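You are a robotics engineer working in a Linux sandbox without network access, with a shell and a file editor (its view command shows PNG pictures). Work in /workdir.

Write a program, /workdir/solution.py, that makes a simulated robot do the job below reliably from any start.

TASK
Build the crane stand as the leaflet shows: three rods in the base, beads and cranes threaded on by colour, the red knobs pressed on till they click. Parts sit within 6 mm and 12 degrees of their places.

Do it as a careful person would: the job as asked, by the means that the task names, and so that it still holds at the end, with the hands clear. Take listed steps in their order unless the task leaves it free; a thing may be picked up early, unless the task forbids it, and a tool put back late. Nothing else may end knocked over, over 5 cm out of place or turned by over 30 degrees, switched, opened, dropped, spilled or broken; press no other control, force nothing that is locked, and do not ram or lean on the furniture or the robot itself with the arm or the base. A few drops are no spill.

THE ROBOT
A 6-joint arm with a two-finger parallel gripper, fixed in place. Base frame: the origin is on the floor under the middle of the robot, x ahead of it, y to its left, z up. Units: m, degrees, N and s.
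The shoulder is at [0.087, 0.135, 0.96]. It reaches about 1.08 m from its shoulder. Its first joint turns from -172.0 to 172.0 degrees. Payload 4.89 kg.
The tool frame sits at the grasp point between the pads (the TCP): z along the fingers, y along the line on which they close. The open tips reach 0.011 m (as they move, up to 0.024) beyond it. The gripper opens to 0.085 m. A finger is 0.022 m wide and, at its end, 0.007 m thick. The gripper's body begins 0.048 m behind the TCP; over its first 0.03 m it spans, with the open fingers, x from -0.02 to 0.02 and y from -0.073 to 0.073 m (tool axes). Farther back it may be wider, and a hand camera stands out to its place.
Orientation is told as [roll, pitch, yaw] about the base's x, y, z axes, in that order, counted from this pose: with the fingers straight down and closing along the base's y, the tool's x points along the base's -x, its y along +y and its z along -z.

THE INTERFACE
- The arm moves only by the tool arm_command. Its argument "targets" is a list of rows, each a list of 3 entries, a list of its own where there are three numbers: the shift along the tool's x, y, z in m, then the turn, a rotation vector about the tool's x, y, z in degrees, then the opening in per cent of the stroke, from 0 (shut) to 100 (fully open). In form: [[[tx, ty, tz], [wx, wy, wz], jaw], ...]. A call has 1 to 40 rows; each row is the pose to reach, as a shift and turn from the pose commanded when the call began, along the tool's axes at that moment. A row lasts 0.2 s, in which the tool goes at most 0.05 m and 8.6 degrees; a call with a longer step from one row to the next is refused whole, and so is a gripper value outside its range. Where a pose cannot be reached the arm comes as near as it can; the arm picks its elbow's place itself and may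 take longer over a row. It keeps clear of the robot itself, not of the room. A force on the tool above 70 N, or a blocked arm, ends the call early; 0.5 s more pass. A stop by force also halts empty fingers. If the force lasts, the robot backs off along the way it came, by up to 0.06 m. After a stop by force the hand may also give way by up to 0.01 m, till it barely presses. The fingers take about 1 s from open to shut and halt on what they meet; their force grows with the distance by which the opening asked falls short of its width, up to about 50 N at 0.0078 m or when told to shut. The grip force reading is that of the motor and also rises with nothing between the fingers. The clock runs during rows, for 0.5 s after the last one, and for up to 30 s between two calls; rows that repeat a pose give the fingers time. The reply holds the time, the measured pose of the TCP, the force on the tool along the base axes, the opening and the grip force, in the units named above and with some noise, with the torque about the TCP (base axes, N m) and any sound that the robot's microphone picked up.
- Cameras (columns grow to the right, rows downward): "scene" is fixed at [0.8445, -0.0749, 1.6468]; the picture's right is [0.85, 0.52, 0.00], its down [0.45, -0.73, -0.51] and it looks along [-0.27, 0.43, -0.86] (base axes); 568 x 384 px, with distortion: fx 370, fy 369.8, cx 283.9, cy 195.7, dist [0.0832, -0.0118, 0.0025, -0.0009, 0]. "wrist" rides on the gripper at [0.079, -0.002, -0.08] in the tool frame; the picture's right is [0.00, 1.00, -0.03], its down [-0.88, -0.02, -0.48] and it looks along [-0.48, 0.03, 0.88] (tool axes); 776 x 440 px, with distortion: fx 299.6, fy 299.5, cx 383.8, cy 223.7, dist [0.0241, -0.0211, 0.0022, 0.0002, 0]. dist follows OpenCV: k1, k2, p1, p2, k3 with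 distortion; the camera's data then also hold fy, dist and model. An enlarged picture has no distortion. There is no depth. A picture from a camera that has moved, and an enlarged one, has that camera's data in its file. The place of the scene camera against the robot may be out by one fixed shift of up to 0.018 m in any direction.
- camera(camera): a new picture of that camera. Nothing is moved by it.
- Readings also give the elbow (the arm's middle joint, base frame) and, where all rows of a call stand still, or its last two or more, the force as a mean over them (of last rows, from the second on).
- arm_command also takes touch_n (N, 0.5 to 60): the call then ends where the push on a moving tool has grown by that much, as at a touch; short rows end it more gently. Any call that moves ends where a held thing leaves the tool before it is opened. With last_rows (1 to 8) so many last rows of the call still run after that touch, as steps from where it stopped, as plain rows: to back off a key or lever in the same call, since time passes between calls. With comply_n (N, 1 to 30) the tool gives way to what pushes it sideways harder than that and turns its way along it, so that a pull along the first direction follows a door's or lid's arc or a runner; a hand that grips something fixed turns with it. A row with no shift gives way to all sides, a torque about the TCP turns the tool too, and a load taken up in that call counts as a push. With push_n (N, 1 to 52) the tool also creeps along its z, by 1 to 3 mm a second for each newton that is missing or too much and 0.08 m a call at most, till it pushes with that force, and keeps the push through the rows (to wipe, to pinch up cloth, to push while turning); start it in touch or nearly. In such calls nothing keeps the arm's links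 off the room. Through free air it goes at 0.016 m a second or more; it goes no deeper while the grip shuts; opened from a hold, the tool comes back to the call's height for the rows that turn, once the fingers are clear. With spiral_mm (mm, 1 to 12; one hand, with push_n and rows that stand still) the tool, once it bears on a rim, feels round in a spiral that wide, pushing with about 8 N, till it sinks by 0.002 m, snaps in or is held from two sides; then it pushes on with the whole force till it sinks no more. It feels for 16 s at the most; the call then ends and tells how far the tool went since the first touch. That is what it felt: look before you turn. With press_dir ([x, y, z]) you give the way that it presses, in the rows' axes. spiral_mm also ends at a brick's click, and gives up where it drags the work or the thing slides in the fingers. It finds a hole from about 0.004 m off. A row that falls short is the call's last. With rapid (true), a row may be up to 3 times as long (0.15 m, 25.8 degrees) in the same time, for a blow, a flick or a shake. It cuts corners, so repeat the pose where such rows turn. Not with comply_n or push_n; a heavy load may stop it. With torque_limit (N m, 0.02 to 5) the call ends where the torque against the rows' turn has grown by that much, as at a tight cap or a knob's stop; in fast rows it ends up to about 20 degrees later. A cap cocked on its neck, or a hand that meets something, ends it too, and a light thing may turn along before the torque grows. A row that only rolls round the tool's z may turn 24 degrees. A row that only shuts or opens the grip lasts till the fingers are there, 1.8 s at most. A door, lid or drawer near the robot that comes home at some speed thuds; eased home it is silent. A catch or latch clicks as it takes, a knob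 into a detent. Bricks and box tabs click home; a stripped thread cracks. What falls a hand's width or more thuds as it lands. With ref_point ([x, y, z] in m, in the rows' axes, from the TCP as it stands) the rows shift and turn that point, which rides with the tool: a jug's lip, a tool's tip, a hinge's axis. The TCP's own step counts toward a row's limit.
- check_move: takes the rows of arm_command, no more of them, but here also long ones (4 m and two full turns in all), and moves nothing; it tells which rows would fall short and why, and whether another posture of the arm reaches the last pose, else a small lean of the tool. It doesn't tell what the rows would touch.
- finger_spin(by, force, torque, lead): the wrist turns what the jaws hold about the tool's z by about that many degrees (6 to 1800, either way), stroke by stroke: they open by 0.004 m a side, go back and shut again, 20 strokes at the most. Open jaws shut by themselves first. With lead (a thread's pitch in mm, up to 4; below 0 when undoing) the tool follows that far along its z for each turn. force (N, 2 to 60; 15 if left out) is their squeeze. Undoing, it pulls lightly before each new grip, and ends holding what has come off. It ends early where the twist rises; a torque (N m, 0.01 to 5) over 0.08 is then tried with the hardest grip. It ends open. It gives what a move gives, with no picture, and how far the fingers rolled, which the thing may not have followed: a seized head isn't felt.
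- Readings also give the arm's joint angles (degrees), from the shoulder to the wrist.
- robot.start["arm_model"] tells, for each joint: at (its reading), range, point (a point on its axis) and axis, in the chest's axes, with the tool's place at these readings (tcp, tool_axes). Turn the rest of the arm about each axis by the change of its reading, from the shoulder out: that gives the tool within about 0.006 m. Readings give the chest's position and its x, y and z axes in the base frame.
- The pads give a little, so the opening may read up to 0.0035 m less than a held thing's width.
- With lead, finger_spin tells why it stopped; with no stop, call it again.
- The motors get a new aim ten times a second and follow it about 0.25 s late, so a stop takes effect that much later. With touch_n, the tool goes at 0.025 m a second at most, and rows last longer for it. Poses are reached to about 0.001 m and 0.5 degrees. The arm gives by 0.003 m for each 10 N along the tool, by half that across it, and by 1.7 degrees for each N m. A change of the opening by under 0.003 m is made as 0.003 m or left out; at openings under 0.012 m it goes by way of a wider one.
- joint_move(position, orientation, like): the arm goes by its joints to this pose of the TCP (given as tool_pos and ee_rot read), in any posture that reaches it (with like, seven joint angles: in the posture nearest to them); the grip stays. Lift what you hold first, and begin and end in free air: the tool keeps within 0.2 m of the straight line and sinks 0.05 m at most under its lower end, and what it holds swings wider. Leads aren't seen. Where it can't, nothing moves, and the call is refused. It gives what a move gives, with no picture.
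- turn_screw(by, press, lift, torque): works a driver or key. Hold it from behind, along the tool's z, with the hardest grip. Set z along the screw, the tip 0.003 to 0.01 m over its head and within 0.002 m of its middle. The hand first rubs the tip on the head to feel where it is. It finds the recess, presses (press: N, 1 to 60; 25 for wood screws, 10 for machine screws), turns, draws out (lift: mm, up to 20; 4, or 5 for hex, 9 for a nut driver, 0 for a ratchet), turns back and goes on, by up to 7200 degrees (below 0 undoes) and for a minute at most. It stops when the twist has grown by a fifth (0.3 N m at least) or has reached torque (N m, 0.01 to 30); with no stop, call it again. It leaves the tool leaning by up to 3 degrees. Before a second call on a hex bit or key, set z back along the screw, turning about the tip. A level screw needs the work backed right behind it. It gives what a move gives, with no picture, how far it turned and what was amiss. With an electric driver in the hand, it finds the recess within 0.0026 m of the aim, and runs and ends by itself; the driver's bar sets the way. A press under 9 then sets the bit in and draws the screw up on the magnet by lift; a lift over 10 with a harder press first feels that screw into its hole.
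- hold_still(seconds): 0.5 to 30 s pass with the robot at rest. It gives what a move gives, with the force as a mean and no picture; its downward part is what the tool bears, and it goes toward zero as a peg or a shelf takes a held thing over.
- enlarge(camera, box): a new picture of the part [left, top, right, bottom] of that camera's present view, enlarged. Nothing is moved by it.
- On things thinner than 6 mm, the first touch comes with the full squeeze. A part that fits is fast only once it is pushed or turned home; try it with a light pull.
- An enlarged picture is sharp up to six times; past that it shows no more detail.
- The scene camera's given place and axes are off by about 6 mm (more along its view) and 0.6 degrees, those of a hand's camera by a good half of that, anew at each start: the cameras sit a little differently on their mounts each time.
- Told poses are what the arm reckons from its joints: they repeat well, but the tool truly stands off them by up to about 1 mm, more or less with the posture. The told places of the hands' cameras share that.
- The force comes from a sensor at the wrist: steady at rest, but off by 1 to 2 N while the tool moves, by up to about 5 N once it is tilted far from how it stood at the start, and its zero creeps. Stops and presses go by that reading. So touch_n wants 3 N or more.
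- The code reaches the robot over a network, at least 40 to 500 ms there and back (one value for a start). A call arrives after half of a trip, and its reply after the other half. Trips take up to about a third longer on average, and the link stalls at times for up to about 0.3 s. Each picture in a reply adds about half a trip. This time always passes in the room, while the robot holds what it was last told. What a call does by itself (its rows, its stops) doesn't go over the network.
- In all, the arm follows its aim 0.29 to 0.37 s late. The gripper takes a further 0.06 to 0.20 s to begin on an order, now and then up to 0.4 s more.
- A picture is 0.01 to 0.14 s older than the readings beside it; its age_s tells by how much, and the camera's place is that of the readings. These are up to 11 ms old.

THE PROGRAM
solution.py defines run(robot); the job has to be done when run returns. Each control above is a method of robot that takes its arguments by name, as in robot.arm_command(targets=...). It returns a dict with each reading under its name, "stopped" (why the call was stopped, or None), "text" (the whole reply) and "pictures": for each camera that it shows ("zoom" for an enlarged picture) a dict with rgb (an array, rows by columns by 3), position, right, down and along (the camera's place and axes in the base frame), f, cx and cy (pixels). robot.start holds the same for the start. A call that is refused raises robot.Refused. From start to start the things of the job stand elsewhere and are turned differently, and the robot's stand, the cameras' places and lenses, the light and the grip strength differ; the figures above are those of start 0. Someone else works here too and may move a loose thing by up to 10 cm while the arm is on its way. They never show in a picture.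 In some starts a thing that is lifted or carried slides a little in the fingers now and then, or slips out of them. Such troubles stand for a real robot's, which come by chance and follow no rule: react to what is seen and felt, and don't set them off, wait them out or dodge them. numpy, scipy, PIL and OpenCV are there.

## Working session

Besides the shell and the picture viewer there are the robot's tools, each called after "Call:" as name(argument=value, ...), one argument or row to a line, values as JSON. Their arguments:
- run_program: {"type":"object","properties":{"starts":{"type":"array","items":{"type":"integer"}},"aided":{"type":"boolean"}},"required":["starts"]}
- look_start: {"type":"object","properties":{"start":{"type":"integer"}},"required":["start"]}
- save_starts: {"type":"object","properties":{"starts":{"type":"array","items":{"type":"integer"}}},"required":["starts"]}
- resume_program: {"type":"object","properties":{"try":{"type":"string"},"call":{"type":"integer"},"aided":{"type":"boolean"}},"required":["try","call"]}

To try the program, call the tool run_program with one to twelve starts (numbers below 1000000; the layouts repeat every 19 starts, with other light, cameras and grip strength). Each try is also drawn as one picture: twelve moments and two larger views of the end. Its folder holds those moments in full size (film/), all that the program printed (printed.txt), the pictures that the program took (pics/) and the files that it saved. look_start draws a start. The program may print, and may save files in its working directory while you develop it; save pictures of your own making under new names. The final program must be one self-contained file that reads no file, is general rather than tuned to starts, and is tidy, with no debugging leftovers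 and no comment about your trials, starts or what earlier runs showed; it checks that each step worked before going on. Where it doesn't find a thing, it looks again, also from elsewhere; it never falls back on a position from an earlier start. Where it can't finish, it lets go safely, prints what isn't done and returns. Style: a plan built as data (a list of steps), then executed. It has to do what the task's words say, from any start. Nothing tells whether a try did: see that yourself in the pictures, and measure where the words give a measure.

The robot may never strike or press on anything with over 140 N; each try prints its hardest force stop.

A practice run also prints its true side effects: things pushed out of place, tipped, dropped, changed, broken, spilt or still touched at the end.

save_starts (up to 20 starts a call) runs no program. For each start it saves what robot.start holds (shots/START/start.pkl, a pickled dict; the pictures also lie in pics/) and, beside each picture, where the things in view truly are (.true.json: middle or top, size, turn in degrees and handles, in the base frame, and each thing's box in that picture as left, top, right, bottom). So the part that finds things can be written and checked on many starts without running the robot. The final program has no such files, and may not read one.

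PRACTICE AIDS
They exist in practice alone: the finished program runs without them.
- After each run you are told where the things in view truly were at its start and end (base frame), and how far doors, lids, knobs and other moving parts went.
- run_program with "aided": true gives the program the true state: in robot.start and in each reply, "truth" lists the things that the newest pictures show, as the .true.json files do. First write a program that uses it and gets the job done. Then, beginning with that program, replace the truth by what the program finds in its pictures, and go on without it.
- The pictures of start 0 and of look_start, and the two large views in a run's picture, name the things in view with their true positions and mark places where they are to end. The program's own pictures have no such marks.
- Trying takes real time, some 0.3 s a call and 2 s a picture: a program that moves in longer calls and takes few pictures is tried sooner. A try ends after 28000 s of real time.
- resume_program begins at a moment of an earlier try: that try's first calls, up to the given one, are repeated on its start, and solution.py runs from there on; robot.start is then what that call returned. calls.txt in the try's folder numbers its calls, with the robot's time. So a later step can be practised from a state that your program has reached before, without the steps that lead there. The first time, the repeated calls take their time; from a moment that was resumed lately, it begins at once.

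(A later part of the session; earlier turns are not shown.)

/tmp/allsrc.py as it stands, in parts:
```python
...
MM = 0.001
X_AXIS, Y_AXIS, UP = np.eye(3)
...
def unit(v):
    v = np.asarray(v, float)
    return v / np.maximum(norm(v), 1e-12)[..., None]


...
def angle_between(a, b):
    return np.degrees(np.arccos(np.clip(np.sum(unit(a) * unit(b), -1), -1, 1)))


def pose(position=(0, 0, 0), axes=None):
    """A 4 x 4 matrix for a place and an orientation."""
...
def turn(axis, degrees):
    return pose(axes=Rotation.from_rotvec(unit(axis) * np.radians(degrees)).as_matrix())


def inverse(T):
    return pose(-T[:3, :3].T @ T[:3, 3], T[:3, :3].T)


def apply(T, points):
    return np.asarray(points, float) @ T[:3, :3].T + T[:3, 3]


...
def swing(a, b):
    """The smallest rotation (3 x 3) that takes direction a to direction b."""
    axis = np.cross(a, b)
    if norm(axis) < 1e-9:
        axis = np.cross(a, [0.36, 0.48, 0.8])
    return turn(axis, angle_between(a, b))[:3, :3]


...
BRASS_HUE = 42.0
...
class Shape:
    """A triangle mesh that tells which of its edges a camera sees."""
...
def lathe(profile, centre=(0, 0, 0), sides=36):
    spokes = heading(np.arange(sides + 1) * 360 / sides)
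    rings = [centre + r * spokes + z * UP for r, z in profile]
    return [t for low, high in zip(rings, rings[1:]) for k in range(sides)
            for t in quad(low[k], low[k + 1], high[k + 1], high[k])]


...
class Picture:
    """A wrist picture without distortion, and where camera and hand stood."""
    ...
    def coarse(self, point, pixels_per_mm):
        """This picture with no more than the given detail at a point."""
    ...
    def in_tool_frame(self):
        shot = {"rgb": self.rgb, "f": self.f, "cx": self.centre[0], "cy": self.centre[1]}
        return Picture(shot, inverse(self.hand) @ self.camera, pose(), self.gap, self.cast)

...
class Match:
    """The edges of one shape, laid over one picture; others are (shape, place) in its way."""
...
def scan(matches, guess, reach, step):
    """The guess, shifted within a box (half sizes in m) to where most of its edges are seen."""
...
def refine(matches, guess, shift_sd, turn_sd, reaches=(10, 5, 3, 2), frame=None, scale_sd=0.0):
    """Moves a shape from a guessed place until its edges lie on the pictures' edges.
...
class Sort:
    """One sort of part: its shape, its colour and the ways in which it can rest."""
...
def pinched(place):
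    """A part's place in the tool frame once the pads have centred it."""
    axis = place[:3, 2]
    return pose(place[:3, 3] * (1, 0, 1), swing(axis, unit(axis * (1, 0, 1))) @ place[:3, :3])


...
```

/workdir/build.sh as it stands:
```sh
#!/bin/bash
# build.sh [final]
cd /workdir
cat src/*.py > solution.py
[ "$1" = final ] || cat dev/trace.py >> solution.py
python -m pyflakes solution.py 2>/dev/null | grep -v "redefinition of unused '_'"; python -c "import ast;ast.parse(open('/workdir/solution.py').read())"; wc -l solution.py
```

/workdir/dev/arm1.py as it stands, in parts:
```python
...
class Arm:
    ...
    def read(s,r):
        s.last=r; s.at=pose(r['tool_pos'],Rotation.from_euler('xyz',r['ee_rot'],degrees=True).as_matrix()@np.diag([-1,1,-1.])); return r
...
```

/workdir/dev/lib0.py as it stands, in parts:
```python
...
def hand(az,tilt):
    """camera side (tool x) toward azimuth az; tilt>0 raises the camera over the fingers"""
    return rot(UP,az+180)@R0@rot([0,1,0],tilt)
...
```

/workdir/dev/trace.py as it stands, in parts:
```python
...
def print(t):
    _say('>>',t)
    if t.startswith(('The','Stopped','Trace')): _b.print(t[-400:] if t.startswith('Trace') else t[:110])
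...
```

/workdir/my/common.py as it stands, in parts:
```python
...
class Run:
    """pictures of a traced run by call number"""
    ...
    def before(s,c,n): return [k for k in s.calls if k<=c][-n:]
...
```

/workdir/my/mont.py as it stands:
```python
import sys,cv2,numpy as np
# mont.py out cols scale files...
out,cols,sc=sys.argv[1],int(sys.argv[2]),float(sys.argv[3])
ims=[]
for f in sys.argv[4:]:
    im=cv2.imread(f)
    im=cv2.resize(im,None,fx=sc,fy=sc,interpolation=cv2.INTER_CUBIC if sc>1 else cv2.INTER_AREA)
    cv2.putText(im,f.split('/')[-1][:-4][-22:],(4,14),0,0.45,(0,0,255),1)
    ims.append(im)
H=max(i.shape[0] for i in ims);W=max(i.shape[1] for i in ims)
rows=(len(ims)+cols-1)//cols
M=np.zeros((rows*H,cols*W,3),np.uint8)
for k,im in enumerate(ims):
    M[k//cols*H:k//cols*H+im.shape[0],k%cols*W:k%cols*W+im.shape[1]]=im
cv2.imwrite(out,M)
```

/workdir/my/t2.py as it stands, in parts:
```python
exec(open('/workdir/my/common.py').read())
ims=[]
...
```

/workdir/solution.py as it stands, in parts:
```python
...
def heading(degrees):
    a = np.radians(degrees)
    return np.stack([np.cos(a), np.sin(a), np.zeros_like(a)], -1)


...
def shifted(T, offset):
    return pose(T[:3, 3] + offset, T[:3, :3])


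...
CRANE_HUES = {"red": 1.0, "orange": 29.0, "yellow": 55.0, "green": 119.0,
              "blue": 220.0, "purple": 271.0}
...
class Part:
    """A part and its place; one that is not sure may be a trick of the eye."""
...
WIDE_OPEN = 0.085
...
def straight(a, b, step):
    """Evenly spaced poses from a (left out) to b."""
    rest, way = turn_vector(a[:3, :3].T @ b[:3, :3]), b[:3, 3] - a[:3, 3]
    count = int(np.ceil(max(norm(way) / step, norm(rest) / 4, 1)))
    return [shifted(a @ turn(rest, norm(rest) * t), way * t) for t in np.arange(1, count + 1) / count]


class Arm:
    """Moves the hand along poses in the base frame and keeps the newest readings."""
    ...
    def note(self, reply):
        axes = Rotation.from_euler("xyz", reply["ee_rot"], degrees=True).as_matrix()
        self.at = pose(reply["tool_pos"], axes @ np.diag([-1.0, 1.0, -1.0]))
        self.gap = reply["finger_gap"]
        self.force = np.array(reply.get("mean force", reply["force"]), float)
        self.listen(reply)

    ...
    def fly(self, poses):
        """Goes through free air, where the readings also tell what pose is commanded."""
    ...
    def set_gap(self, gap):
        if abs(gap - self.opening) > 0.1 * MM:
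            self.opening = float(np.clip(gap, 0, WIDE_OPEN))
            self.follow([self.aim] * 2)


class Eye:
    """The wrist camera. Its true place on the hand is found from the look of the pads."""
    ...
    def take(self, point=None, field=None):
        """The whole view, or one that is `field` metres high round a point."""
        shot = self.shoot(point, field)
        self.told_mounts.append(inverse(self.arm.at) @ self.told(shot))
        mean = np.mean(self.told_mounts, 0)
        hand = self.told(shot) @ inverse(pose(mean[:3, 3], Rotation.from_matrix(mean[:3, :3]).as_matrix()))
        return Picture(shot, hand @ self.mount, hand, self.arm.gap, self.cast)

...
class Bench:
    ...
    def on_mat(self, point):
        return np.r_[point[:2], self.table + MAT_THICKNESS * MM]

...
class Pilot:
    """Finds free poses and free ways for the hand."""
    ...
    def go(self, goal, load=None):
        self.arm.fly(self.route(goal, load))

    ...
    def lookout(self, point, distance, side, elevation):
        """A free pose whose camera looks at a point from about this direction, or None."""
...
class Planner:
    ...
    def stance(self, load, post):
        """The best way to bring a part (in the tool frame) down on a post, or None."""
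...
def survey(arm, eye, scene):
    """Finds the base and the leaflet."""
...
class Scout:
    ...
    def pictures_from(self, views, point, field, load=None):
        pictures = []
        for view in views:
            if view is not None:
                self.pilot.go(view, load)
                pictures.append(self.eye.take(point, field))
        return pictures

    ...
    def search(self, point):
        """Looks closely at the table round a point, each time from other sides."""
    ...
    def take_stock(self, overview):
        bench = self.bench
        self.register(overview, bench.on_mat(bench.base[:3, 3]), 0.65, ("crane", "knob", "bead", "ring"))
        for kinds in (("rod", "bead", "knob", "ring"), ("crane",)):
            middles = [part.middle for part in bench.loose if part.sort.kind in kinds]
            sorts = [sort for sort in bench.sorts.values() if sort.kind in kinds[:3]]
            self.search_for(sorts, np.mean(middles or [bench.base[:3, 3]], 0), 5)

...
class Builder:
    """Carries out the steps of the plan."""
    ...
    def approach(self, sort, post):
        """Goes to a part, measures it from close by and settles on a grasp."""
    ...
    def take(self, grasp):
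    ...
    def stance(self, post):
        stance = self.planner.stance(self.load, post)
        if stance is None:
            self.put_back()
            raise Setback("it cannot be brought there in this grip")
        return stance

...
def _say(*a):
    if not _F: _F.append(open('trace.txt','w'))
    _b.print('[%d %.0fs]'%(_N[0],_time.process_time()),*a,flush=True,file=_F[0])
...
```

View /workdir/my/m.png

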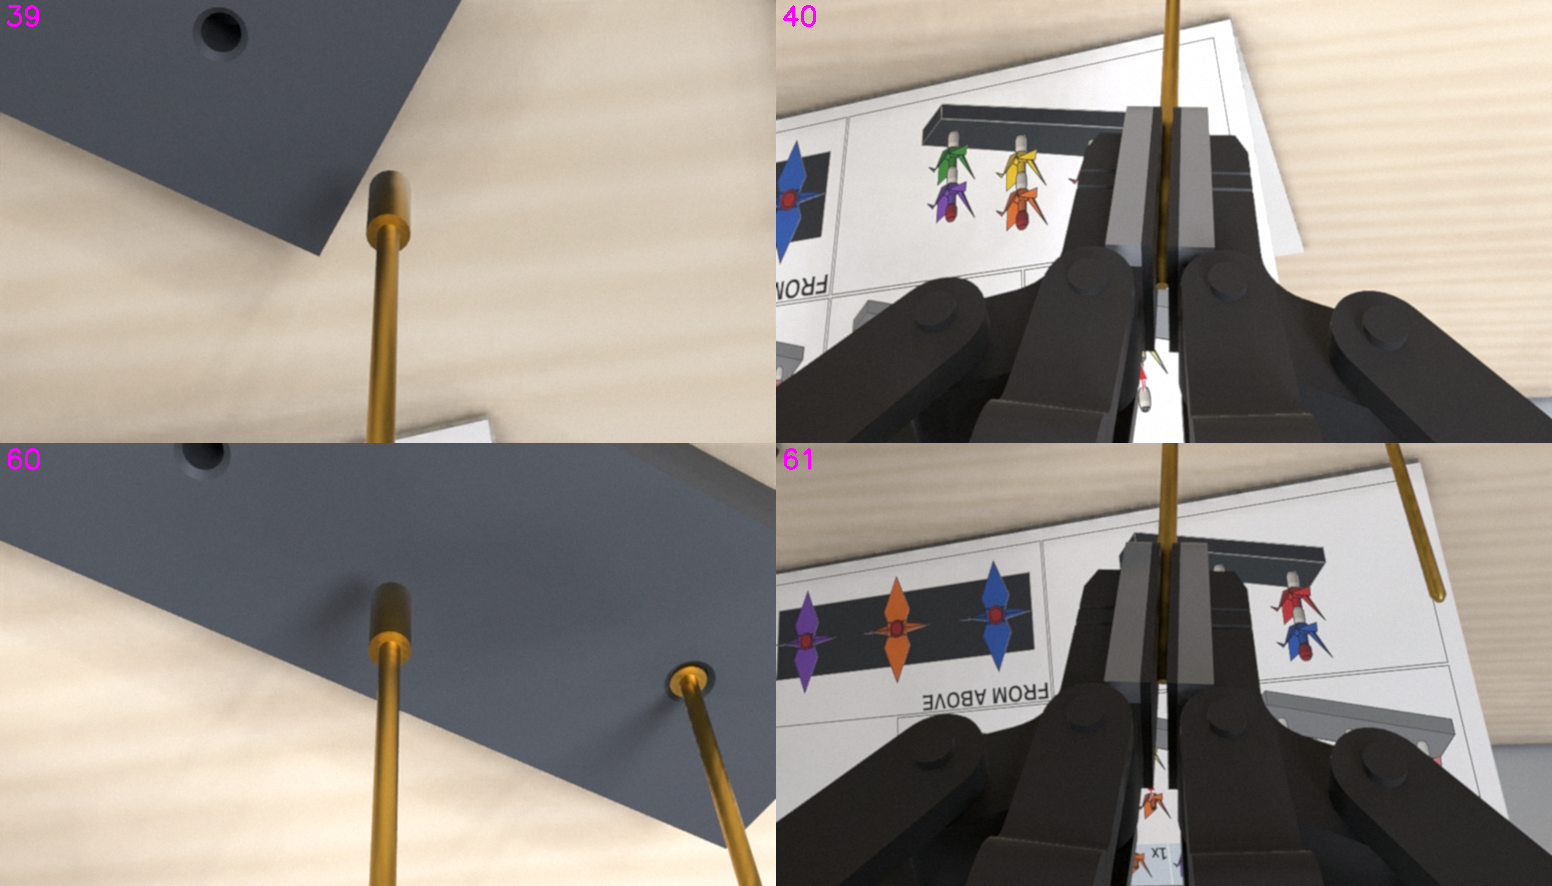

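```bash
cd /workdir/my && cat > mk_hand.py <<'E'
exec(open('common.py').read())
import re
out=[]
for d in sorted(glob.glob('/workdir/runs/0[1-9][0-9]_start*')):
    if not os.path.exists(d+'/calls.pkl') or not os.path.exists(d+'/trace.txt') or d.split('/')[-1]<'014': continue
    R=Run(d); scale=None
    for line in open(d+'/trace.txt'):
        m=re.match(r'\[(\d+) \d+s\]\s+(.*)',line)
        if not m: continue
        c,t=int(m[1]),m[2]
        if t.startswith('base score') and scale is None: scale=float(t.split()[-1])
        if k:=re.match(r'measure (.*?) score .* at \[(.*?)\] lean (\S+) yaw (\S+)',t):
            name=k[1]; place=pose(np.array(k[2].split(),float)*MM)@turn(UP,float(k[4])); lean=float(k[3])
        if t.startswith('taken'):
            load=pinched(inverse(R.state[c-1][0])@place); nth=0
        if t.startswith('load') and lean<3:
            cs=R.before(c,2 if name=='rod' else 1)
            P=[p.in_tool_frame() for p in R(*cs)]
            out.append(dict(run=os.path.basename(d),call=c,name=name,scale=scale,load=load,nth=nth,at=R.state[c][0],pics=[(R.files[k],dict(f=p.f,cx=p.centre[0],cy=p.centre[1]),p.camera,p.gap,p.cast) for k,p in zip(cs,P)],low=[])); nth+=1
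        if t.startswith('lower') and out: out[-1]['low'].append(t[6:75])
pickle.dump(out,open('/tmp/hand.pkl','wb')); print(len(out))
E
cat >> common.py <<'E'

def hand_cases(kind):
    for c in pickle.load(open('/tmp/hand.pkl','rb')):
        if c['name'].split()[-1]==kind:
            c['P']=[Picture(dict(d,rgb=cv2.imread(f)[:,:,::-1].copy()),cam,pose(),gap,cast) for f,d,cam,gap,cast in c['pics']]
            w=c['name'].split(); c['sort']=Sort(w[-1],c['scale'],w[0] if len(w)>1 else None); yield c
E
python mk_hand.py
cat > t_foot.py <<'E'
exec(open('common.py').read())
for c in hand_cases('rod'):
    p=c['P'][0]; L=c['load']
    shape=Shape(lathe([(0,0),(3,0),(3.8,1),(3.8,19),(1.8,19),(1.8,21)]),c['scale'])
    sh=apply(L,19*MM*UP); ray=unit(sh-p.eye); fr=pose(sh,swing(UP,ray))
    rough=[Match(shape,p.coarse(sh,2),BRASS_HUE)]; sharp=[Match(shape,p,BRASS_HUE)]
    g=scan(rough,L,(12*MM,1.5*MM,0),0.5*MM)
    f=refine(sharp,g,(2*MM,2*MM,15*MM),0,(5,3,2,2),fr)
    d=apply(inverse(fr),apply(f.place,19*MM*UP))*1000
    print(c['run'][1:].replace('_start','_'),c['call'],'%.3f'%c['scale'],'%.2f'%f.score,d.round(1),'ang %.0f'%angle_between(ray,-L[:3,2]),c['low'][0][:5],c['low'][0].split('seat')[1][:21])
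E
python t_foot.py
```

```text
329
14_1 40 1.036 0.59 [-0.4  0.   1.6] ang 23 True   [-0.19 -0.15  1.08] 
14_1 61 1.036 0.61 [0.3 0.  1.3] ang 23 True   [ 0.45 -0.36  0.11] 
14_1 82 1.036 0.61 [-0.   0.   0.4] ang 23 True   [ 0.16 -0.05  0.13] 
14_10 40 0.985 0.60 [0.  0.  0.9] ang 27 True   [ 0.26 -0.27  0.1 ] 
14_10 61 0.985 0.57 [0.5 0.1 1.5] ang 27 True   [-0.18 -0.16  0.45] 
14_10 82 0.985 0.61 [1.4 0.  2.2] ang 33 True   [-0.2  -0.04  1.46] 
14_11 52 0.978 0.67 [-0.2  0.2  4.3] ang 29 True   [-0.17  0.    0.62] 
14_11 73 0.978 0.66 [-0.7  0.2  3.4] ang 29 True   [0.03 0.17 0.68] F [
14_11 94 0.978 0.67 [0.7 0.2 3.9] ang 35 True   [-0.11 -0.43  0.1 ] 
14_15 40 1.001 0.65 [ 0.2 -0.1  1.1] ang 21 True   [-0.07 -0.16  2.22] 
14_15 61 1.001 0.63 [ 0.3 -0.1  1.1] ang 22 True   [0.76 0.26 1.87] F [
14_15 92 1.001 0.61 [ 0.5 -0.1  1.7] ang 27 True   [0.24 0.26 1.34] F [
14_17 46 1.045 0.63 [ 0.3 -0.3  1.2] ang 21 True   [-0.1   0.63 -0.64] 
14_17 67 1.045 0.67 [ 0.4 -0.3  1.8] ang 21 True   [ 0.33 -0.48  0.31] 
14_17 88 1.045 0.68 [ 0.5 -0.3  1.5] ang 21 True   [-0.29 -0.18  0.34] 
14_18 40 0.989 0.58 [ 0.1 -0.1  2.5] ang 28 True   [-0.05  0.28  0.5 ] 
14_18 61 0.989 0.58 [ 0.5 -0.   1.8] ang 34 True   [-0.51 -0.61  1.08] 
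14_18 82 0.989 0.56 [ 1.  -0.   1.9] ang 34 True   [-0.69  0.46  0.83] 
14_23 40 1.026 0.53 [0.  0.1 0.3] ang 26 True   [ 0.03 -0.07  0.08] 
14_23 61 1.026 0.52 [0.  0.1 0.4] ang 26 True   [ 0.29  0.02 -0.15] 
14_23 82 1.026 0.53 [0.3 0.1 0.8] ang 26 True   [-0.07 -0.95  2.11] 
14_26 58 1.016 0.54 [0.6 0.1 2.7] ang 22 True   [-0.4   0.11  0.35] 
14_26 79 1.016 0.61 [0.1 0.1 1.1] ang 22 True   [-0.03 -0.05 -0.48] 
14_26 100 1.016 0.63 [0.1 0.1 1.5] ang 22 True   [ 0.01 -0.27  1.07] 
14_3 46 1.010 0.59 [ 0.2 -0.   1.2] ang 22 True   [-0.17  0.12 -0.13] 
14_3 67 1.010 0.52 [ 0.1 -0.   1.3] ang 22 True   [0.67 0.35 0.11] F [
14_3 88 1.010 0.70 [ 0.1 -0.   6.6] ang 33 True   [0.49 0.45 1.39] F [
14_35 46 0.980 0.63 [0.2 0.  1. ] ang 28 True   [ 0.24 -0.21 -0.27] 
14_35 67 0.980 0.62 [0.2 0.  1. ] ang 28 True   [-0.16  0.14 -0.37] 
14_35 88 0.980 0.68 [0.4 0.2 4.6] ang 33 True   [ 0.52 -0.28  0.18] 
14_5 56 1.038 0.58 [-0.4  0.2  1.4] ang 23 True   [ 0.29 -0.09 -1.25] 
14_5 77 1.038 0.60 [0.5 0.2 2.9] ang 24 True   [0.35 0.08 0.59] F [
14_5 98 1.038 0.64 [0.1 0.2 1.4] ang 23 True   [ 0.4   0.14 -0.27] 
14_8 40 0.987 0.61 [-0.2 -0.1  1.1] ang 23 True   [ 0.35 -0.47  0.6 ] 
14_8 61 0.987 0.57 [-0.6 -0.1  0.9] ang 23 True   [ 0.5  -0.07  0.25] 
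14_8 82 0.987 0.58 [-0.1 -0.1  1.9] ang 29 True   [0.57 0.48 0.3 ] F [
17_1004 46 0.978 0.62 [ 0.7 -0.2  0.5] ang 30 True   [0.01 0.01 0.8 ] F [
17_1004 67 0.978 0.63 [ 1.5 -0.2 -0.4] ang 30 True   [-0.22  0.03 -0.75] 
17_1004 88 0.978 0.67 [ 0.6 -0.3  7.2] ang 35 True   [-0.11  0.03  0.47] 
17_1006 62 0.985 0.57 [0.7 0.2 0.9] ang 27 True   [ 0.3  -0.25  1.17] 
17_1006 83 0.985 0.52 [0.3 0.1 1.4] ang 33 True   [0.23 0.17 0.96] F [
17_1006 104 0.985 0.49 [10.1 -0.1 13. ] ang 33 False  [-0.31 -1.59 33.08] 
17_1006 113 0.985 0.49 [11.6 -0.  12.7] ang 33 False  [-0.05 -1.2  32.74] 
17_1006 122 0.985 0.51 [13.6 -0.  12.2] ang 33 False  [-0.96 -0.74 33.35] 
17_1006 137 0.985 0.27 [11.9  0.   7.6] ang 33 False  [-1.2  -1.64 32.71] 
17_1011 40 1.025 0.57 [-0.1  0.1  1. ] ang 27 True   [-0.21 -0.59  1.23] 
17_1011 61 1.025 0.61 [-0.3  0.2  1.5] ang 27 True   [-0.14 -0.37  0.59] 
17_1011 102 1.025 0.53 [0.1 0.1 2.6] ang 27 True   [-0.13 -1.19  2.68] 
17_1014 40 1.011 0.63 [0.6 0.  1.7] ang 21 True   [-0.68  0.14  1.08] 
17_1014 61 1.011 0.64 [0.2 0.  1.6] ang 21 True   [-0.03 -0.51  2.15] 
17_1015 52 0.989 0.63 [ 0.  -0.2  0.4] ang 23 True   [-0.28  0.19 -0.58] 
17_1015 73 0.989 0.69 [ 0.2 -0.2  0.8] ang 23 True   [-0.14 -0.38  1.21] 
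17_1015 94 0.989 0.64 [ 0.2 -0.2  1.2] ang 29 True   [-0.22 -0.01  0.7 ] 
17_1017 70 0.984 0.62 [0.4 0.  0.3] ang 28 True   [ 0.55  0.54 -0.65] 
17_1017 91 0.984 0.53 [0.1 0.  0.8] ang 28 True   [-0.29 -0.1   0.06] 
17_1017 112 0.984 0.55 [ 1.1 -0.   1.2] ang 34 True   [-0.8  -0.59  0.79] 
17_1018 56 0.976 0.54 [0.5 0.  1.5] ang 30 True   [-0.24 -0.69  2.48] 
17_1018 77 0.976 0.51 [ 1. -0.  1.] ang 30 True   [0.   0.03 1.06] F [
17_1018 98 0.976 0.70 [ 1.  -0.1  1.8] ang 36 True   [-0.53 -0.27  0.5 ] 
17_1019 46 1.043 0.51 [-0.2 -0.   1.2] ang 22 True   [ 0.08 -0.13  1.  ] 
17_1019 67 1.043 0.52 [-0.2 -0.  -0. ] ang 23 True   [-0.01 -0.22  1.49] 
17_1019 88 1.043 0.54 [ 0.1 -0.   0.9] ang 28 True   [-0.05  0.22  1.09] 
17_18 40 0.989 0.57 [ 0.5 -0.1  1.8] ang 29 True   [-0.13 -0.39  0.91] 
17_18 61 0.989 0.55 [5.2 0.1 8.6] ang 34 False  [-0.03 -0.5  32.86] 
17_18 70 0.989 0.56 [5.3 0.1 8.5] ang 34 False  [-0.2  -0.15 32.49] 
17_18 79 0.989 0.60 [5.4 0.2 9.7] ang 34 False  [-0.91  1.45 32.65] 
17_18 94 0.989 0.66 [5.3 0.1 9.8] ang 34 False  [-0.63  0.01 32.66] 
17_18 128 0.989 0.55 [ 1.3 -0.   0.9] ang 34 True   [-0.14 -0.39 -0.25] 
17_26 40 1.015 0.56 [0.  0.1 1.5] ang 22 True   [-0.16  0.13  0.22] 
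17_26 61 1.015 0.60 [0.1 0.1 0.4] ang 22 True   [ 0.41  0.13 -0.73] 
17_26 82 1.015 0.60 [0.2 0.1 1. ] ang 22 True   [ 0.08 -0.24  0.08] 
17_3 40 1.010 0.60 [0.2 0.  2.6] ang 22 True   [-0.1   0.61  0.89] 
17_3 61 1.010 0.57 [0.2 0.  1.7] ang 22 True   [-0.09  0.16  0.52] 
17_3 82 1.010 0.70 [ 0. -0.  7.] ang 33 True   [-0.72  0.06  1.95] 
17_35 69 0.980 0.63 [ 0.1 -0.   1.2] ang 28 True   [ 0.19 -0.04 -0.17] 
17_35 90 0.980 0.59 [0.3 0.1 1.3] ang 34 True   [-0.4  -0.25 -0.15] 
```

```bash
cd /workdir && ls runs/017_start1015 runs/017_start1015/film | grep -v "^ov_" | tr '\n' ' '; for r in 1015 1011 1014 35 18 1006; do ls runs/017_start$r/ov_*reg.jpg | sort -V | tail -1; done > /tmp/l.txt; python my/mont.py my/m.png 1 0.62 $(cat /tmp/l.txt)
```

```text
runs/017_start1015: calls.pkl calls.txt film film.png pics printed.txt solution.py trace.txt  runs/017_start1015/film: 00_0s.png 01_24s.png 02_82s.png 03_129s.png 04_164s.png 05_206s.png 06_258s.png 07_321s.png 08_405s.png 09_530s.png 10_656s.png 11_845s.png 
```

View /workdir/my/m.png

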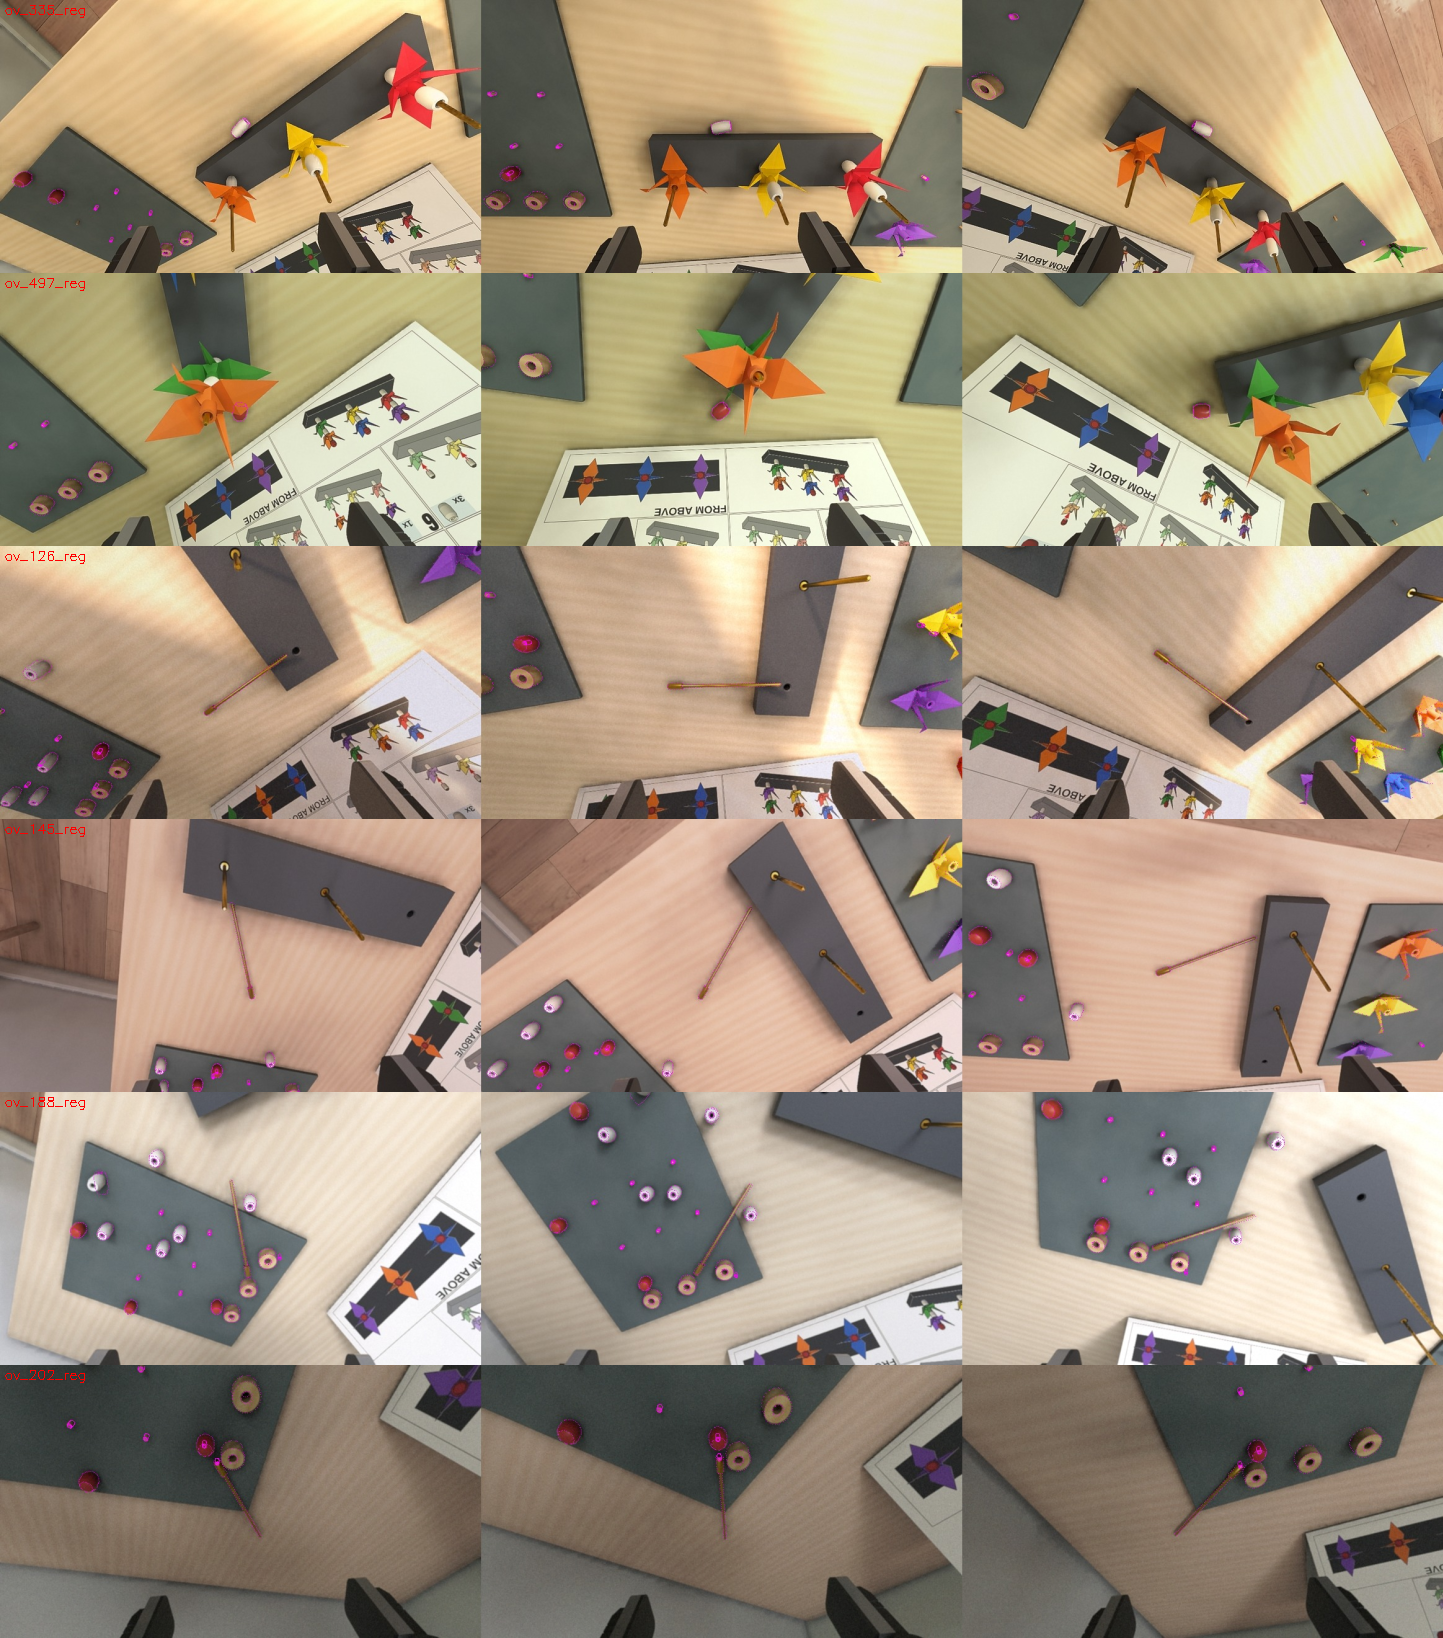

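View /workdir/start0/pics/000_scene.png

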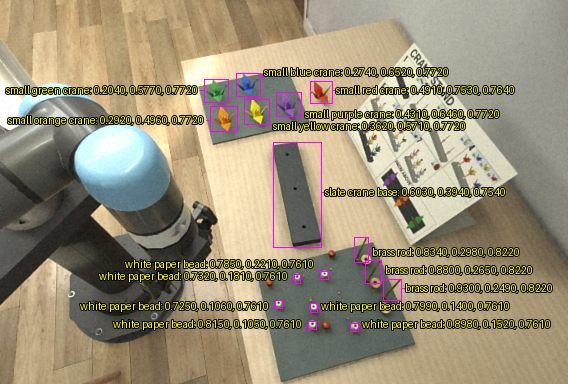

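```bash
cd /workdir && cat dev/e7.py; cat > dev/e8.py <<'E'

def _run(robot):
    arm=Arm(robot); eye=Eye(robot,arm)
    bench,overview=survey(arm,eye,robot.start["pictures"]["scene"])
    b=Builder(Pilot(arm,eye,bench)); b.scout.take_stock(overview)
    rng=np.random.default_rng(int(bench.base[0,3]*1e5))
    hub=arm.kinematics.hub; mid=bench.base[:3,3]
    for k,c in enumerate(CRANE_HUES):
        sort=bench.sorts[c+' crane']
        bench.stacks[1]=[Part(bench.sorts['rod'],pose(apply(bench.base,-0.019*UP)))]
        try:
            b.take(b.approach(sort,1))
            spot=apply(bench.base,((k//2-1)*0.11,(-1)**k*[0.03,0.045,0.07][k//2],rng.uniform(0.10,0.16)))
            st=b.stance(1)
            b.pilot.go(shifted(st.hand,spot),b.load)
            d=heading(rng.uniform(0,360)); a=shifted(arm.aim,-0.05*d); arm.fly(straight(arm.aim,a,0.02))
            P=straight(arm.aim,shifted(arm.aim,0.09*d),0.015)
            rows=[[s[:3,3].tolist(),[0,0,0],float(100*(arm.opening if i<1 else 0.016)/0.085)] for i,s in enumerate(inverse(arm.aim)@P)]
            arm.note(robot.arm_command(targets=rows)); arm.aim=arm.at; arm.opening=0.016
        except Setback as e: print(str(e))
        b.load=None
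    bench.stacks[1]=[]
    b.scout.search(mid)
    for p in bench.loose:
        if p.sort.kind=='crane': _say(p.sort.name,p.sure,p.place[:3,3]*1000,'up in crane',p.place[2,:3])
E
./build.sh; cat dev/e8.py >> solution.py
```

```text
def run(robot):
    A=Arm(robot); hub=A.kin.hub*[1,1,0]
    c=robot.start['pictures']['scene']
    X=c['position']+c['along']*(0.78-c['position'][2])/c['along'][2]-hub
    az=bearing(X)
    def cam_at(P,R): return pose(P-R@A.mount[:3,3],R)
    def mv(T,**k): A.move(T,say=False,**k)
    def look(X,a,el,d,k,name,off=12):
        mv(cam_at(X+d*(heading(a)*np.cos(np.radians(el))+UP*np.sin(np.radians(el))),hand_axes(a,el-62-off)))
        A.shot(name,A.px(apply(inverse(A.at),X)),k)
    mv(pose([*A.at[:2,3],1.12],A.at[:3,:3]))
    for d in (-30,-15,0,15,30):
        mv(cam_at(hub+0.5*heading(az+d+3)+[0,0,1.22],hand_axes(az+d+183,2))); A.shot('over')
    mv(cam_at(hub+0.5*heading(az+3)+[0,0,1.15],hand_axes(az+183,-32))); A.shot('leaf'); A.shot('leafz',[388,140],2)
    mv(cam_at(hub+0.5*heading(az-25)+[0,0,1.2],hand_axes(az+155,0)))
    A.shot('pads_open',A.px([0.011,0,-0.005]),1.9)
    mv(A.aim,gap=0); A.shot('pads_shut',A.px([0.011,0,0.005]),4)
    mv(A.aim,gap=0.085)
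    P=np.array([t['centre'] for t in robot.start['truth'] if 'bead' in t['name'] or 'rod' in t['name']])
    X=(P.max(0)+P.min(0))/2; X[2]=0.77
    b=bearing(X-hub)+180
    for d in (-40,0,40): look(X,b+d,62 if d else 72,0.4,1.7,'search')
    pickle.dump(dict(log=A.log,start=robot.start),open('log.pkl','wb'))
2077 solution.py
```

Call:
run_program(
  starts=[0,3,5],
)

```text
start 0: the program ran to its end; ended at 260 s after 102 calls; force stops 0; side effects: none; picture: runs/018_start0/film.png
truly, at the start (base frame, m): slate crane base middle [0.603, 0.394, 0.754], turned -49.0 degrees; brass rod middle [0.834, 0.298, 0.822], turned -14.0 degrees; white paper bead middle [0.732, 0.181, 0.761], turned -123.0 degrees; small red crane middle [0.491, 0.753, 0.764], turned -126.0 degrees; white paper bead middle [0.725, 0.106, 0.761], turned 120.0 degrees; small purple crane middle [0.431, 0.646, 0.772], turned 47.0 degrees; brass rod middle [0.88, 0.265, 0.822], turned 66.0 degrees; white paper bead middle [0.799, 0.14, 0.761], turned -20.0 degrees; small yellow crane middle [0.362, 0.571, 0.772], turned 47.0 degrees; white paper bead middle [0.785, 0.221, 0.761], turned 8.0 degrees; small orange crane middle [0.292, 0.496, 0.772], turned 47.0 degrees; brass rod middle [0.93, 0.249, 0.822], turned 76.0 degrees; white paper bead middle [0.815, 0.105, 0.761], turned -147.0 degrees; small blue crane middle [0.274, 0.652, 0.772], turned 47.0 degrees; white paper bead middle [0.898, 0.152, 0.761], turned -79.0 degrees; small green crane middle [0.204, 0.577, 0.772], turned 47.0 degrees
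truly, at the end (base frame, m): slate crane base middle [0.603, 0.394, 0.754], turned -49.0 degrees; brass rod middle [0.834, 0.298, 0.822], turned -14.0 degrees; white paper bead middle [0.732, 0.181, 0.761], turned -123.0 degrees; small red crane middle [0.605, 0.516, 0.766], turned -54.0 degrees; white paper bead middle [0.725, 0.106, 0.761], turned 120.0 degrees; small purple crane middle [0.651, 0.208, 0.767], turned -44.0 degrees; brass rod middle [0.88, 0.265, 0.822], turned 66.0 degrees; white paper bead middle [0.799, 0.14, 0.761], turned -20.0 degrees; small yellow crane middle [0.635, 0.458, 0.766], turned -62.0 degrees; white paper bead middle [0.785, 0.221, 0.761], turned 8.0 degrees; small orange crane middle [0.521, 0.46, 0.795], turned -59.0 degrees; brass rod middle [0.93, 0.249, 0.822], turned 76.0 degrees; white paper bead middle [0.815, 0.105, 0.761], turned -147.0 degrees; small blue crane middle [0.721, 0.394, 0.766], turned -51.0 degrees; white paper bead middle [0.898, 0.152, 0.761], turned -79.0 degrees; small green crane middle [0.527, 0.359, 0.766], turned -48.0 degrees

start 3: the program ran to its end; ended at 268 s after 102 calls; force stops 0; side effects: none; picture: runs/018_start3/film.png
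truly, at the start (base frame, m): slate crane base middle [0.595, 0.5, 0.748], turned -41.0 degrees; brass rod middle [0.852, 0.355, 0.813], turned 28.0 degrees; white paper bead middle [0.732, 0.285, 0.755], turned -152.0 degrees; small red crane middle [0.395, 0.801, 0.766], turned 35.0 degrees; white paper bead middle [0.76, 0.35, 0.747], turned -159.0 degrees; small blue crane middle [0.315, 0.745, 0.766], turned 35.0 degrees; brass rod middle [0.887, 0.307, 0.813], turned -81.0 degrees; white paper bead middle [0.807, 0.251, 0.755], turned 11.0 degrees; small yellow crane middle [0.382, 0.651, 0.766], turned 35.0 degrees; white paper bead middle [0.722, 0.222, 0.755], turned 116.0 degrees; small purple crane middle [0.461, 0.707, 0.766], turned 35.0 degrees; brass rod middle [0.961, 0.288, 0.813], turned 165.0 degrees; white paper bead middle [0.89, 0.154, 0.755], turned -33.0 degrees; small orange crane middle [0.261, 0.634, 0.766], turned 121.0 degrees; white paper bead middle [0.841, 0.237, 0.755], turned -22.0 degrees; small green crane middle [0.2, 0.677, 0.766], turned -61.0 degrees
truly, at the end (base frame, m): slate crane base middle [0.595, 0.5, 0.748], turned -41.0 degrees; brass rod middle [0.852, 0.355, 0.813], turned 28.0 degrees; white paper bead middle [0.732, 0.285, 0.755], turned -152.0 degrees; small red crane middle [0.585, 0.647, 0.76], turned -45.0 degrees; white paper bead middle [0.76, 0.35, 0.747], turned -159.0 degrees; small blue crane middle [0.715, 0.488, 0.761], turned -42.0 degrees; brass rod middle [0.887, 0.307, 0.813], turned -81.0 degrees; white paper bead middle [0.807, 0.251, 0.755], turned 11.0 degrees; small yellow crane middle [0.613, 0.602, 0.758], turned -110.0 degrees; white paper bead middle [0.722, 0.222, 0.755], turned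 116.0 degrees; small purple crane middle [0.587, 0.387, 0.759], turned -45.0 degrees; brass rod middle [0.961, 0.288, 0.813], turned 165.0 degrees; white paper bead middle [0.89, 0.154, 0.755], turned -33.0 degrees; small orange crane middle [0.481, 0.513, 0.758], turned 24.0 degrees; white paper bead middle [0.841, 0.237, 0.755], turned -22.0 degrees; small green crane middle [0.562, 0.466, 0.778], turned -29.0 degrees

start 5: the program ran to its end; ended at 265 s after 102 calls; force stops 0; side effects: none; picture: runs/018_start5/film.png
truly, at the start (base frame, m): slate crane base middle [0.54, 0.425, 0.745], turned -74.0 degrees; brass rod middle [0.769, 0.387, 0.811], turned -21.0 degrees; white paper bead middle [0.786, 0.315, 0.752], turned 82.0 degrees; small red crane middle [0.336, 0.779, 0.763], turned 45.0 degrees; white paper bead middle [0.718, 0.373, 0.752], turned -53.0 degrees; small green crane middle [0.134, 0.653, 0.763], turned 48.0 degrees; brass rod middle [0.818, 0.36, 0.811], turned 59.0 degrees; white paper bead middle [0.744, 0.222, 0.752], turned -66.0 degrees; small yellow crane middle [0.349, 0.625, 0.763], turned 45.0 degrees; white paper bead middle [0.792, 0.144, 0.752], turned -161.0 degrees; small orange crane middle [0.278, 0.554, 0.763], turned 45.0 degrees; brass rod middle [0.86, 0.357, 0.811], turned -95.0 degrees; white paper bead middle [0.695, 0.266, 0.752], turned -84.0 degrees; small purple crane middle [0.42, 0.696, 0.763], turned 45.0 degrees; white paper bead middle [0.89, 0.295, 0.752], turned -140.0 degrees; small blue crane middle [0.265, 0.708, 0.763], turned 45.0 degrees
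truly, at the end (base frame, m): slate crane base middle [0.54, 0.425, 0.745], turned -74.0 degrees; brass rod middle [0.769, 0.387, 0.811], turned -21.0 degrees; white paper bead middle [0.786, 0.315, 0.752], turned 82.0 degrees; small red crane middle [0.587, 0.549, 0.755], turned -86.0 degrees; white paper bead middle [0.718, 0.373, 0.752], turned -53.0 degrees; small green crane middle [0.578, 0.451, 0.777], turned -80.0 degrees; brass rod middle [0.818, 0.36, 0.811], turned 59.0 degrees; white paper bead middle [0.744, 0.222, 0.752], turned -66.0 degrees; small yellow crane middle [0.613, 0.462, 0.756], turned -59.0 degrees; white paper bead middle [0.792, 0.144, 0.752], turned -161.0 degrees; small orange crane middle [0.507, 0.54, 0.783], turned -83.0 degrees; brass rod middle [0.86, 0.357, 0.811], turned -95.0 degrees; white paper bead middle [0.695, 0.266, 0.752], turned -84.0 degrees; small purple crane middle [0.493, 0.316, 0.757], turned -76.0 degrees; white paper bead middle [0.89, 0.295, 0.752], turned -140.0 degrees; small blue crane middle [0.641, 0.315, 0.757], turned -39.0 degrees
```

```bash
cd /workdir && grep -h "up in crane\|>>" runs/018_*/trace.txt; python my/mont.py my/m.png 1 0.8 $(for r in 0 3 5; do ls runs/018_start$r/ov_*reg.jpg | sort -V | tail -1; done)
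```

```text
[102 79s] red crane True [593.67 507.9  742.44] up in crane [-0.   -0.48  0.88]
[102 79s] yellow crane True [622.37 452.4  742.34] up in crane [ 0.   -0.48  0.88]
[102 79s] green crane True [537.14 366.67 742.42] up in crane [0.   0.49 0.87]
[102 79s] blue crane True [709.61 386.11 742.78] up in crane [-0.01 -0.48  0.87]
[102 77s] red crane True [576.6  637.86 738.48] up in crane [-0.01 -0.49  0.87]
[102 77s] orange crane True [483.68 512.82 735.75] up in crane [ 0.02 -0.01  1.  ]
[102 77s] yellow crane True [613.65 601.18 737.06] up in crane [-0.   -0.01  1.  ]
[102 85s] red crane True [583.64 548.09 732.51] up in crane [ 0.02 -0.06  1.  ]
[102 85s] yellow crane True [598.46 456.58 734.89] up in crane [-0.   -0.48  0.88]
[102 85s] blue crane True [630.77 305.33 735.21] up in crane [ 0.   -0.49  0.87]
[102 85s] purple crane True [505.83 318.9  734.84] up in crane [0.01 0.49 0.87]
```

View /workdir/my/m.png

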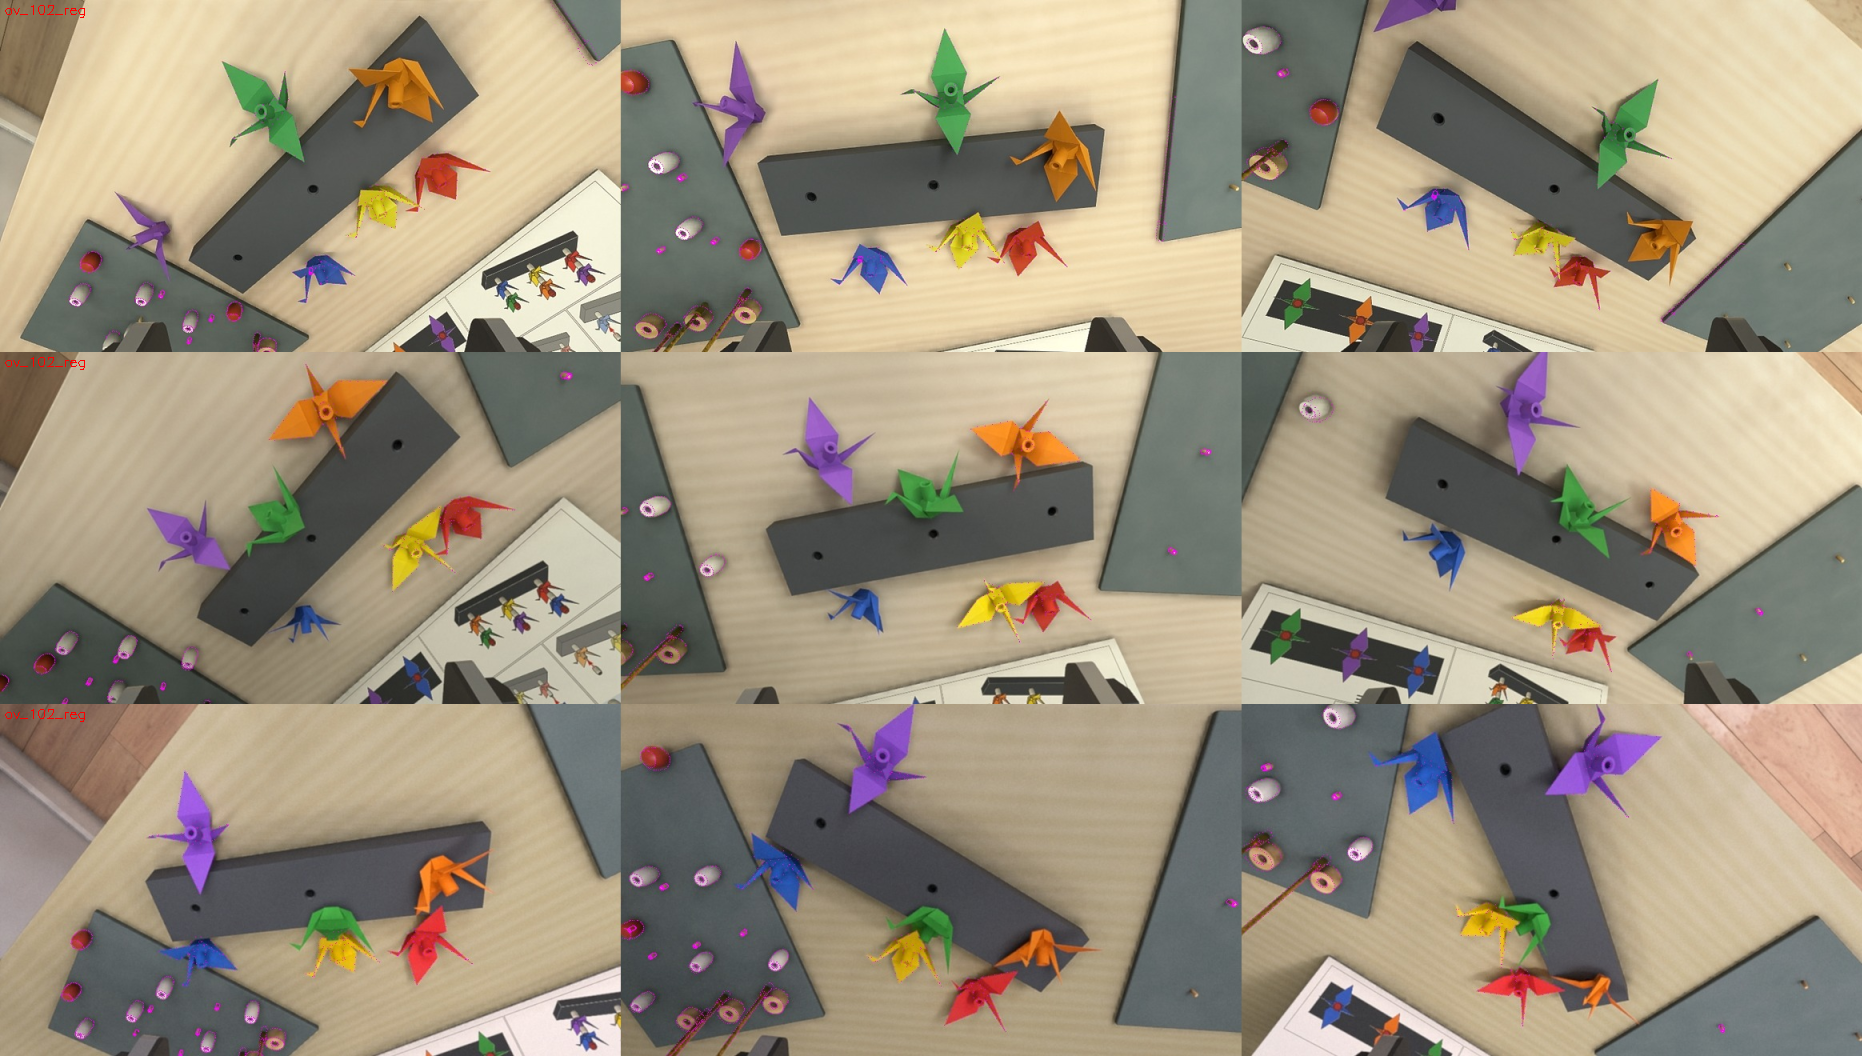

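```bash
cd /workdir && cat > dev/e9.py <<'E'

def _run(robot):
    arm=Arm(robot); eye=Eye(robot,arm)
    bench,overview=survey(arm,eye,robot.start["pictures"]["scene"])
    b=Builder(Pilot(arm,eye,bench)); b.scout.take_stock(overview)
    rng=np.random.default_rng(int(bench.base[0,3]*1e5))
    hub=arm.kinematics.hub; mid=bench.base[:3,3]; spots=[]
    for k,c in enumerate(['rod']*3+['bead']*6+['knob']*3):
        sort=bench.sorts[c]
        bench.stacks[1]=[Part(bench.sorts['rod'],pose(apply(bench.base,-0.019*UP)))][:c!='rod']
        try:
            g=b.approach(sort,1); b.take(g)
            st=b.stance(1); e=apply(bench.base,((k%3-1)*0.11,0,0.03 if c=='rod' else 0.15))
            d=unit((e-g.part.middle)*(1,1,0)); spot=e-d*rng.uniform(0.05,0.17)+np.cross(d,UP)*rng.uniform(-.04,.04); spots.append(spot+0.04*d)
            b.pilot.go(shifted(st.hand,spot),b.load)
            P=straight(arm.aim,shifted(arm.aim,0.075*d),0.015)
            rows=[[s[:3,3].tolist(),[0,0,0],float(100*(arm.opening if i<1 else max(sort.width+0.004,0.013))/0.085)] for i,s in enumerate(inverse(arm.aim)@P)]
            arm.note(robot.arm_command(targets=rows)); arm.aim=arm.at; arm.opening=max(sort.width+0.004,0.013)
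        except Setback as e: print(str(e))
        b.load=None
    bench.stacks[1]=[]; arm.set_gap(WIDE_OPEN); c=bench.on_mat(np.mean(spots,0))
    for dist,off in ((0.4,0),(0.32,20)):
        views=[b.pilot.lookout(c,dist,side+off,slope) for side,slope in ((-40,62),(0,72),(40,62))]
        b.scout.pictures_from(views,c,0.35); _say('register',c.tolist())
    _pickle.dump(robot.r.camera(camera='wrist').get('truth'),open('truth.pkl','wb'))
E
./build.sh; cat dev/e9.py >> solution.py
```

```text
2077 solution.py
```

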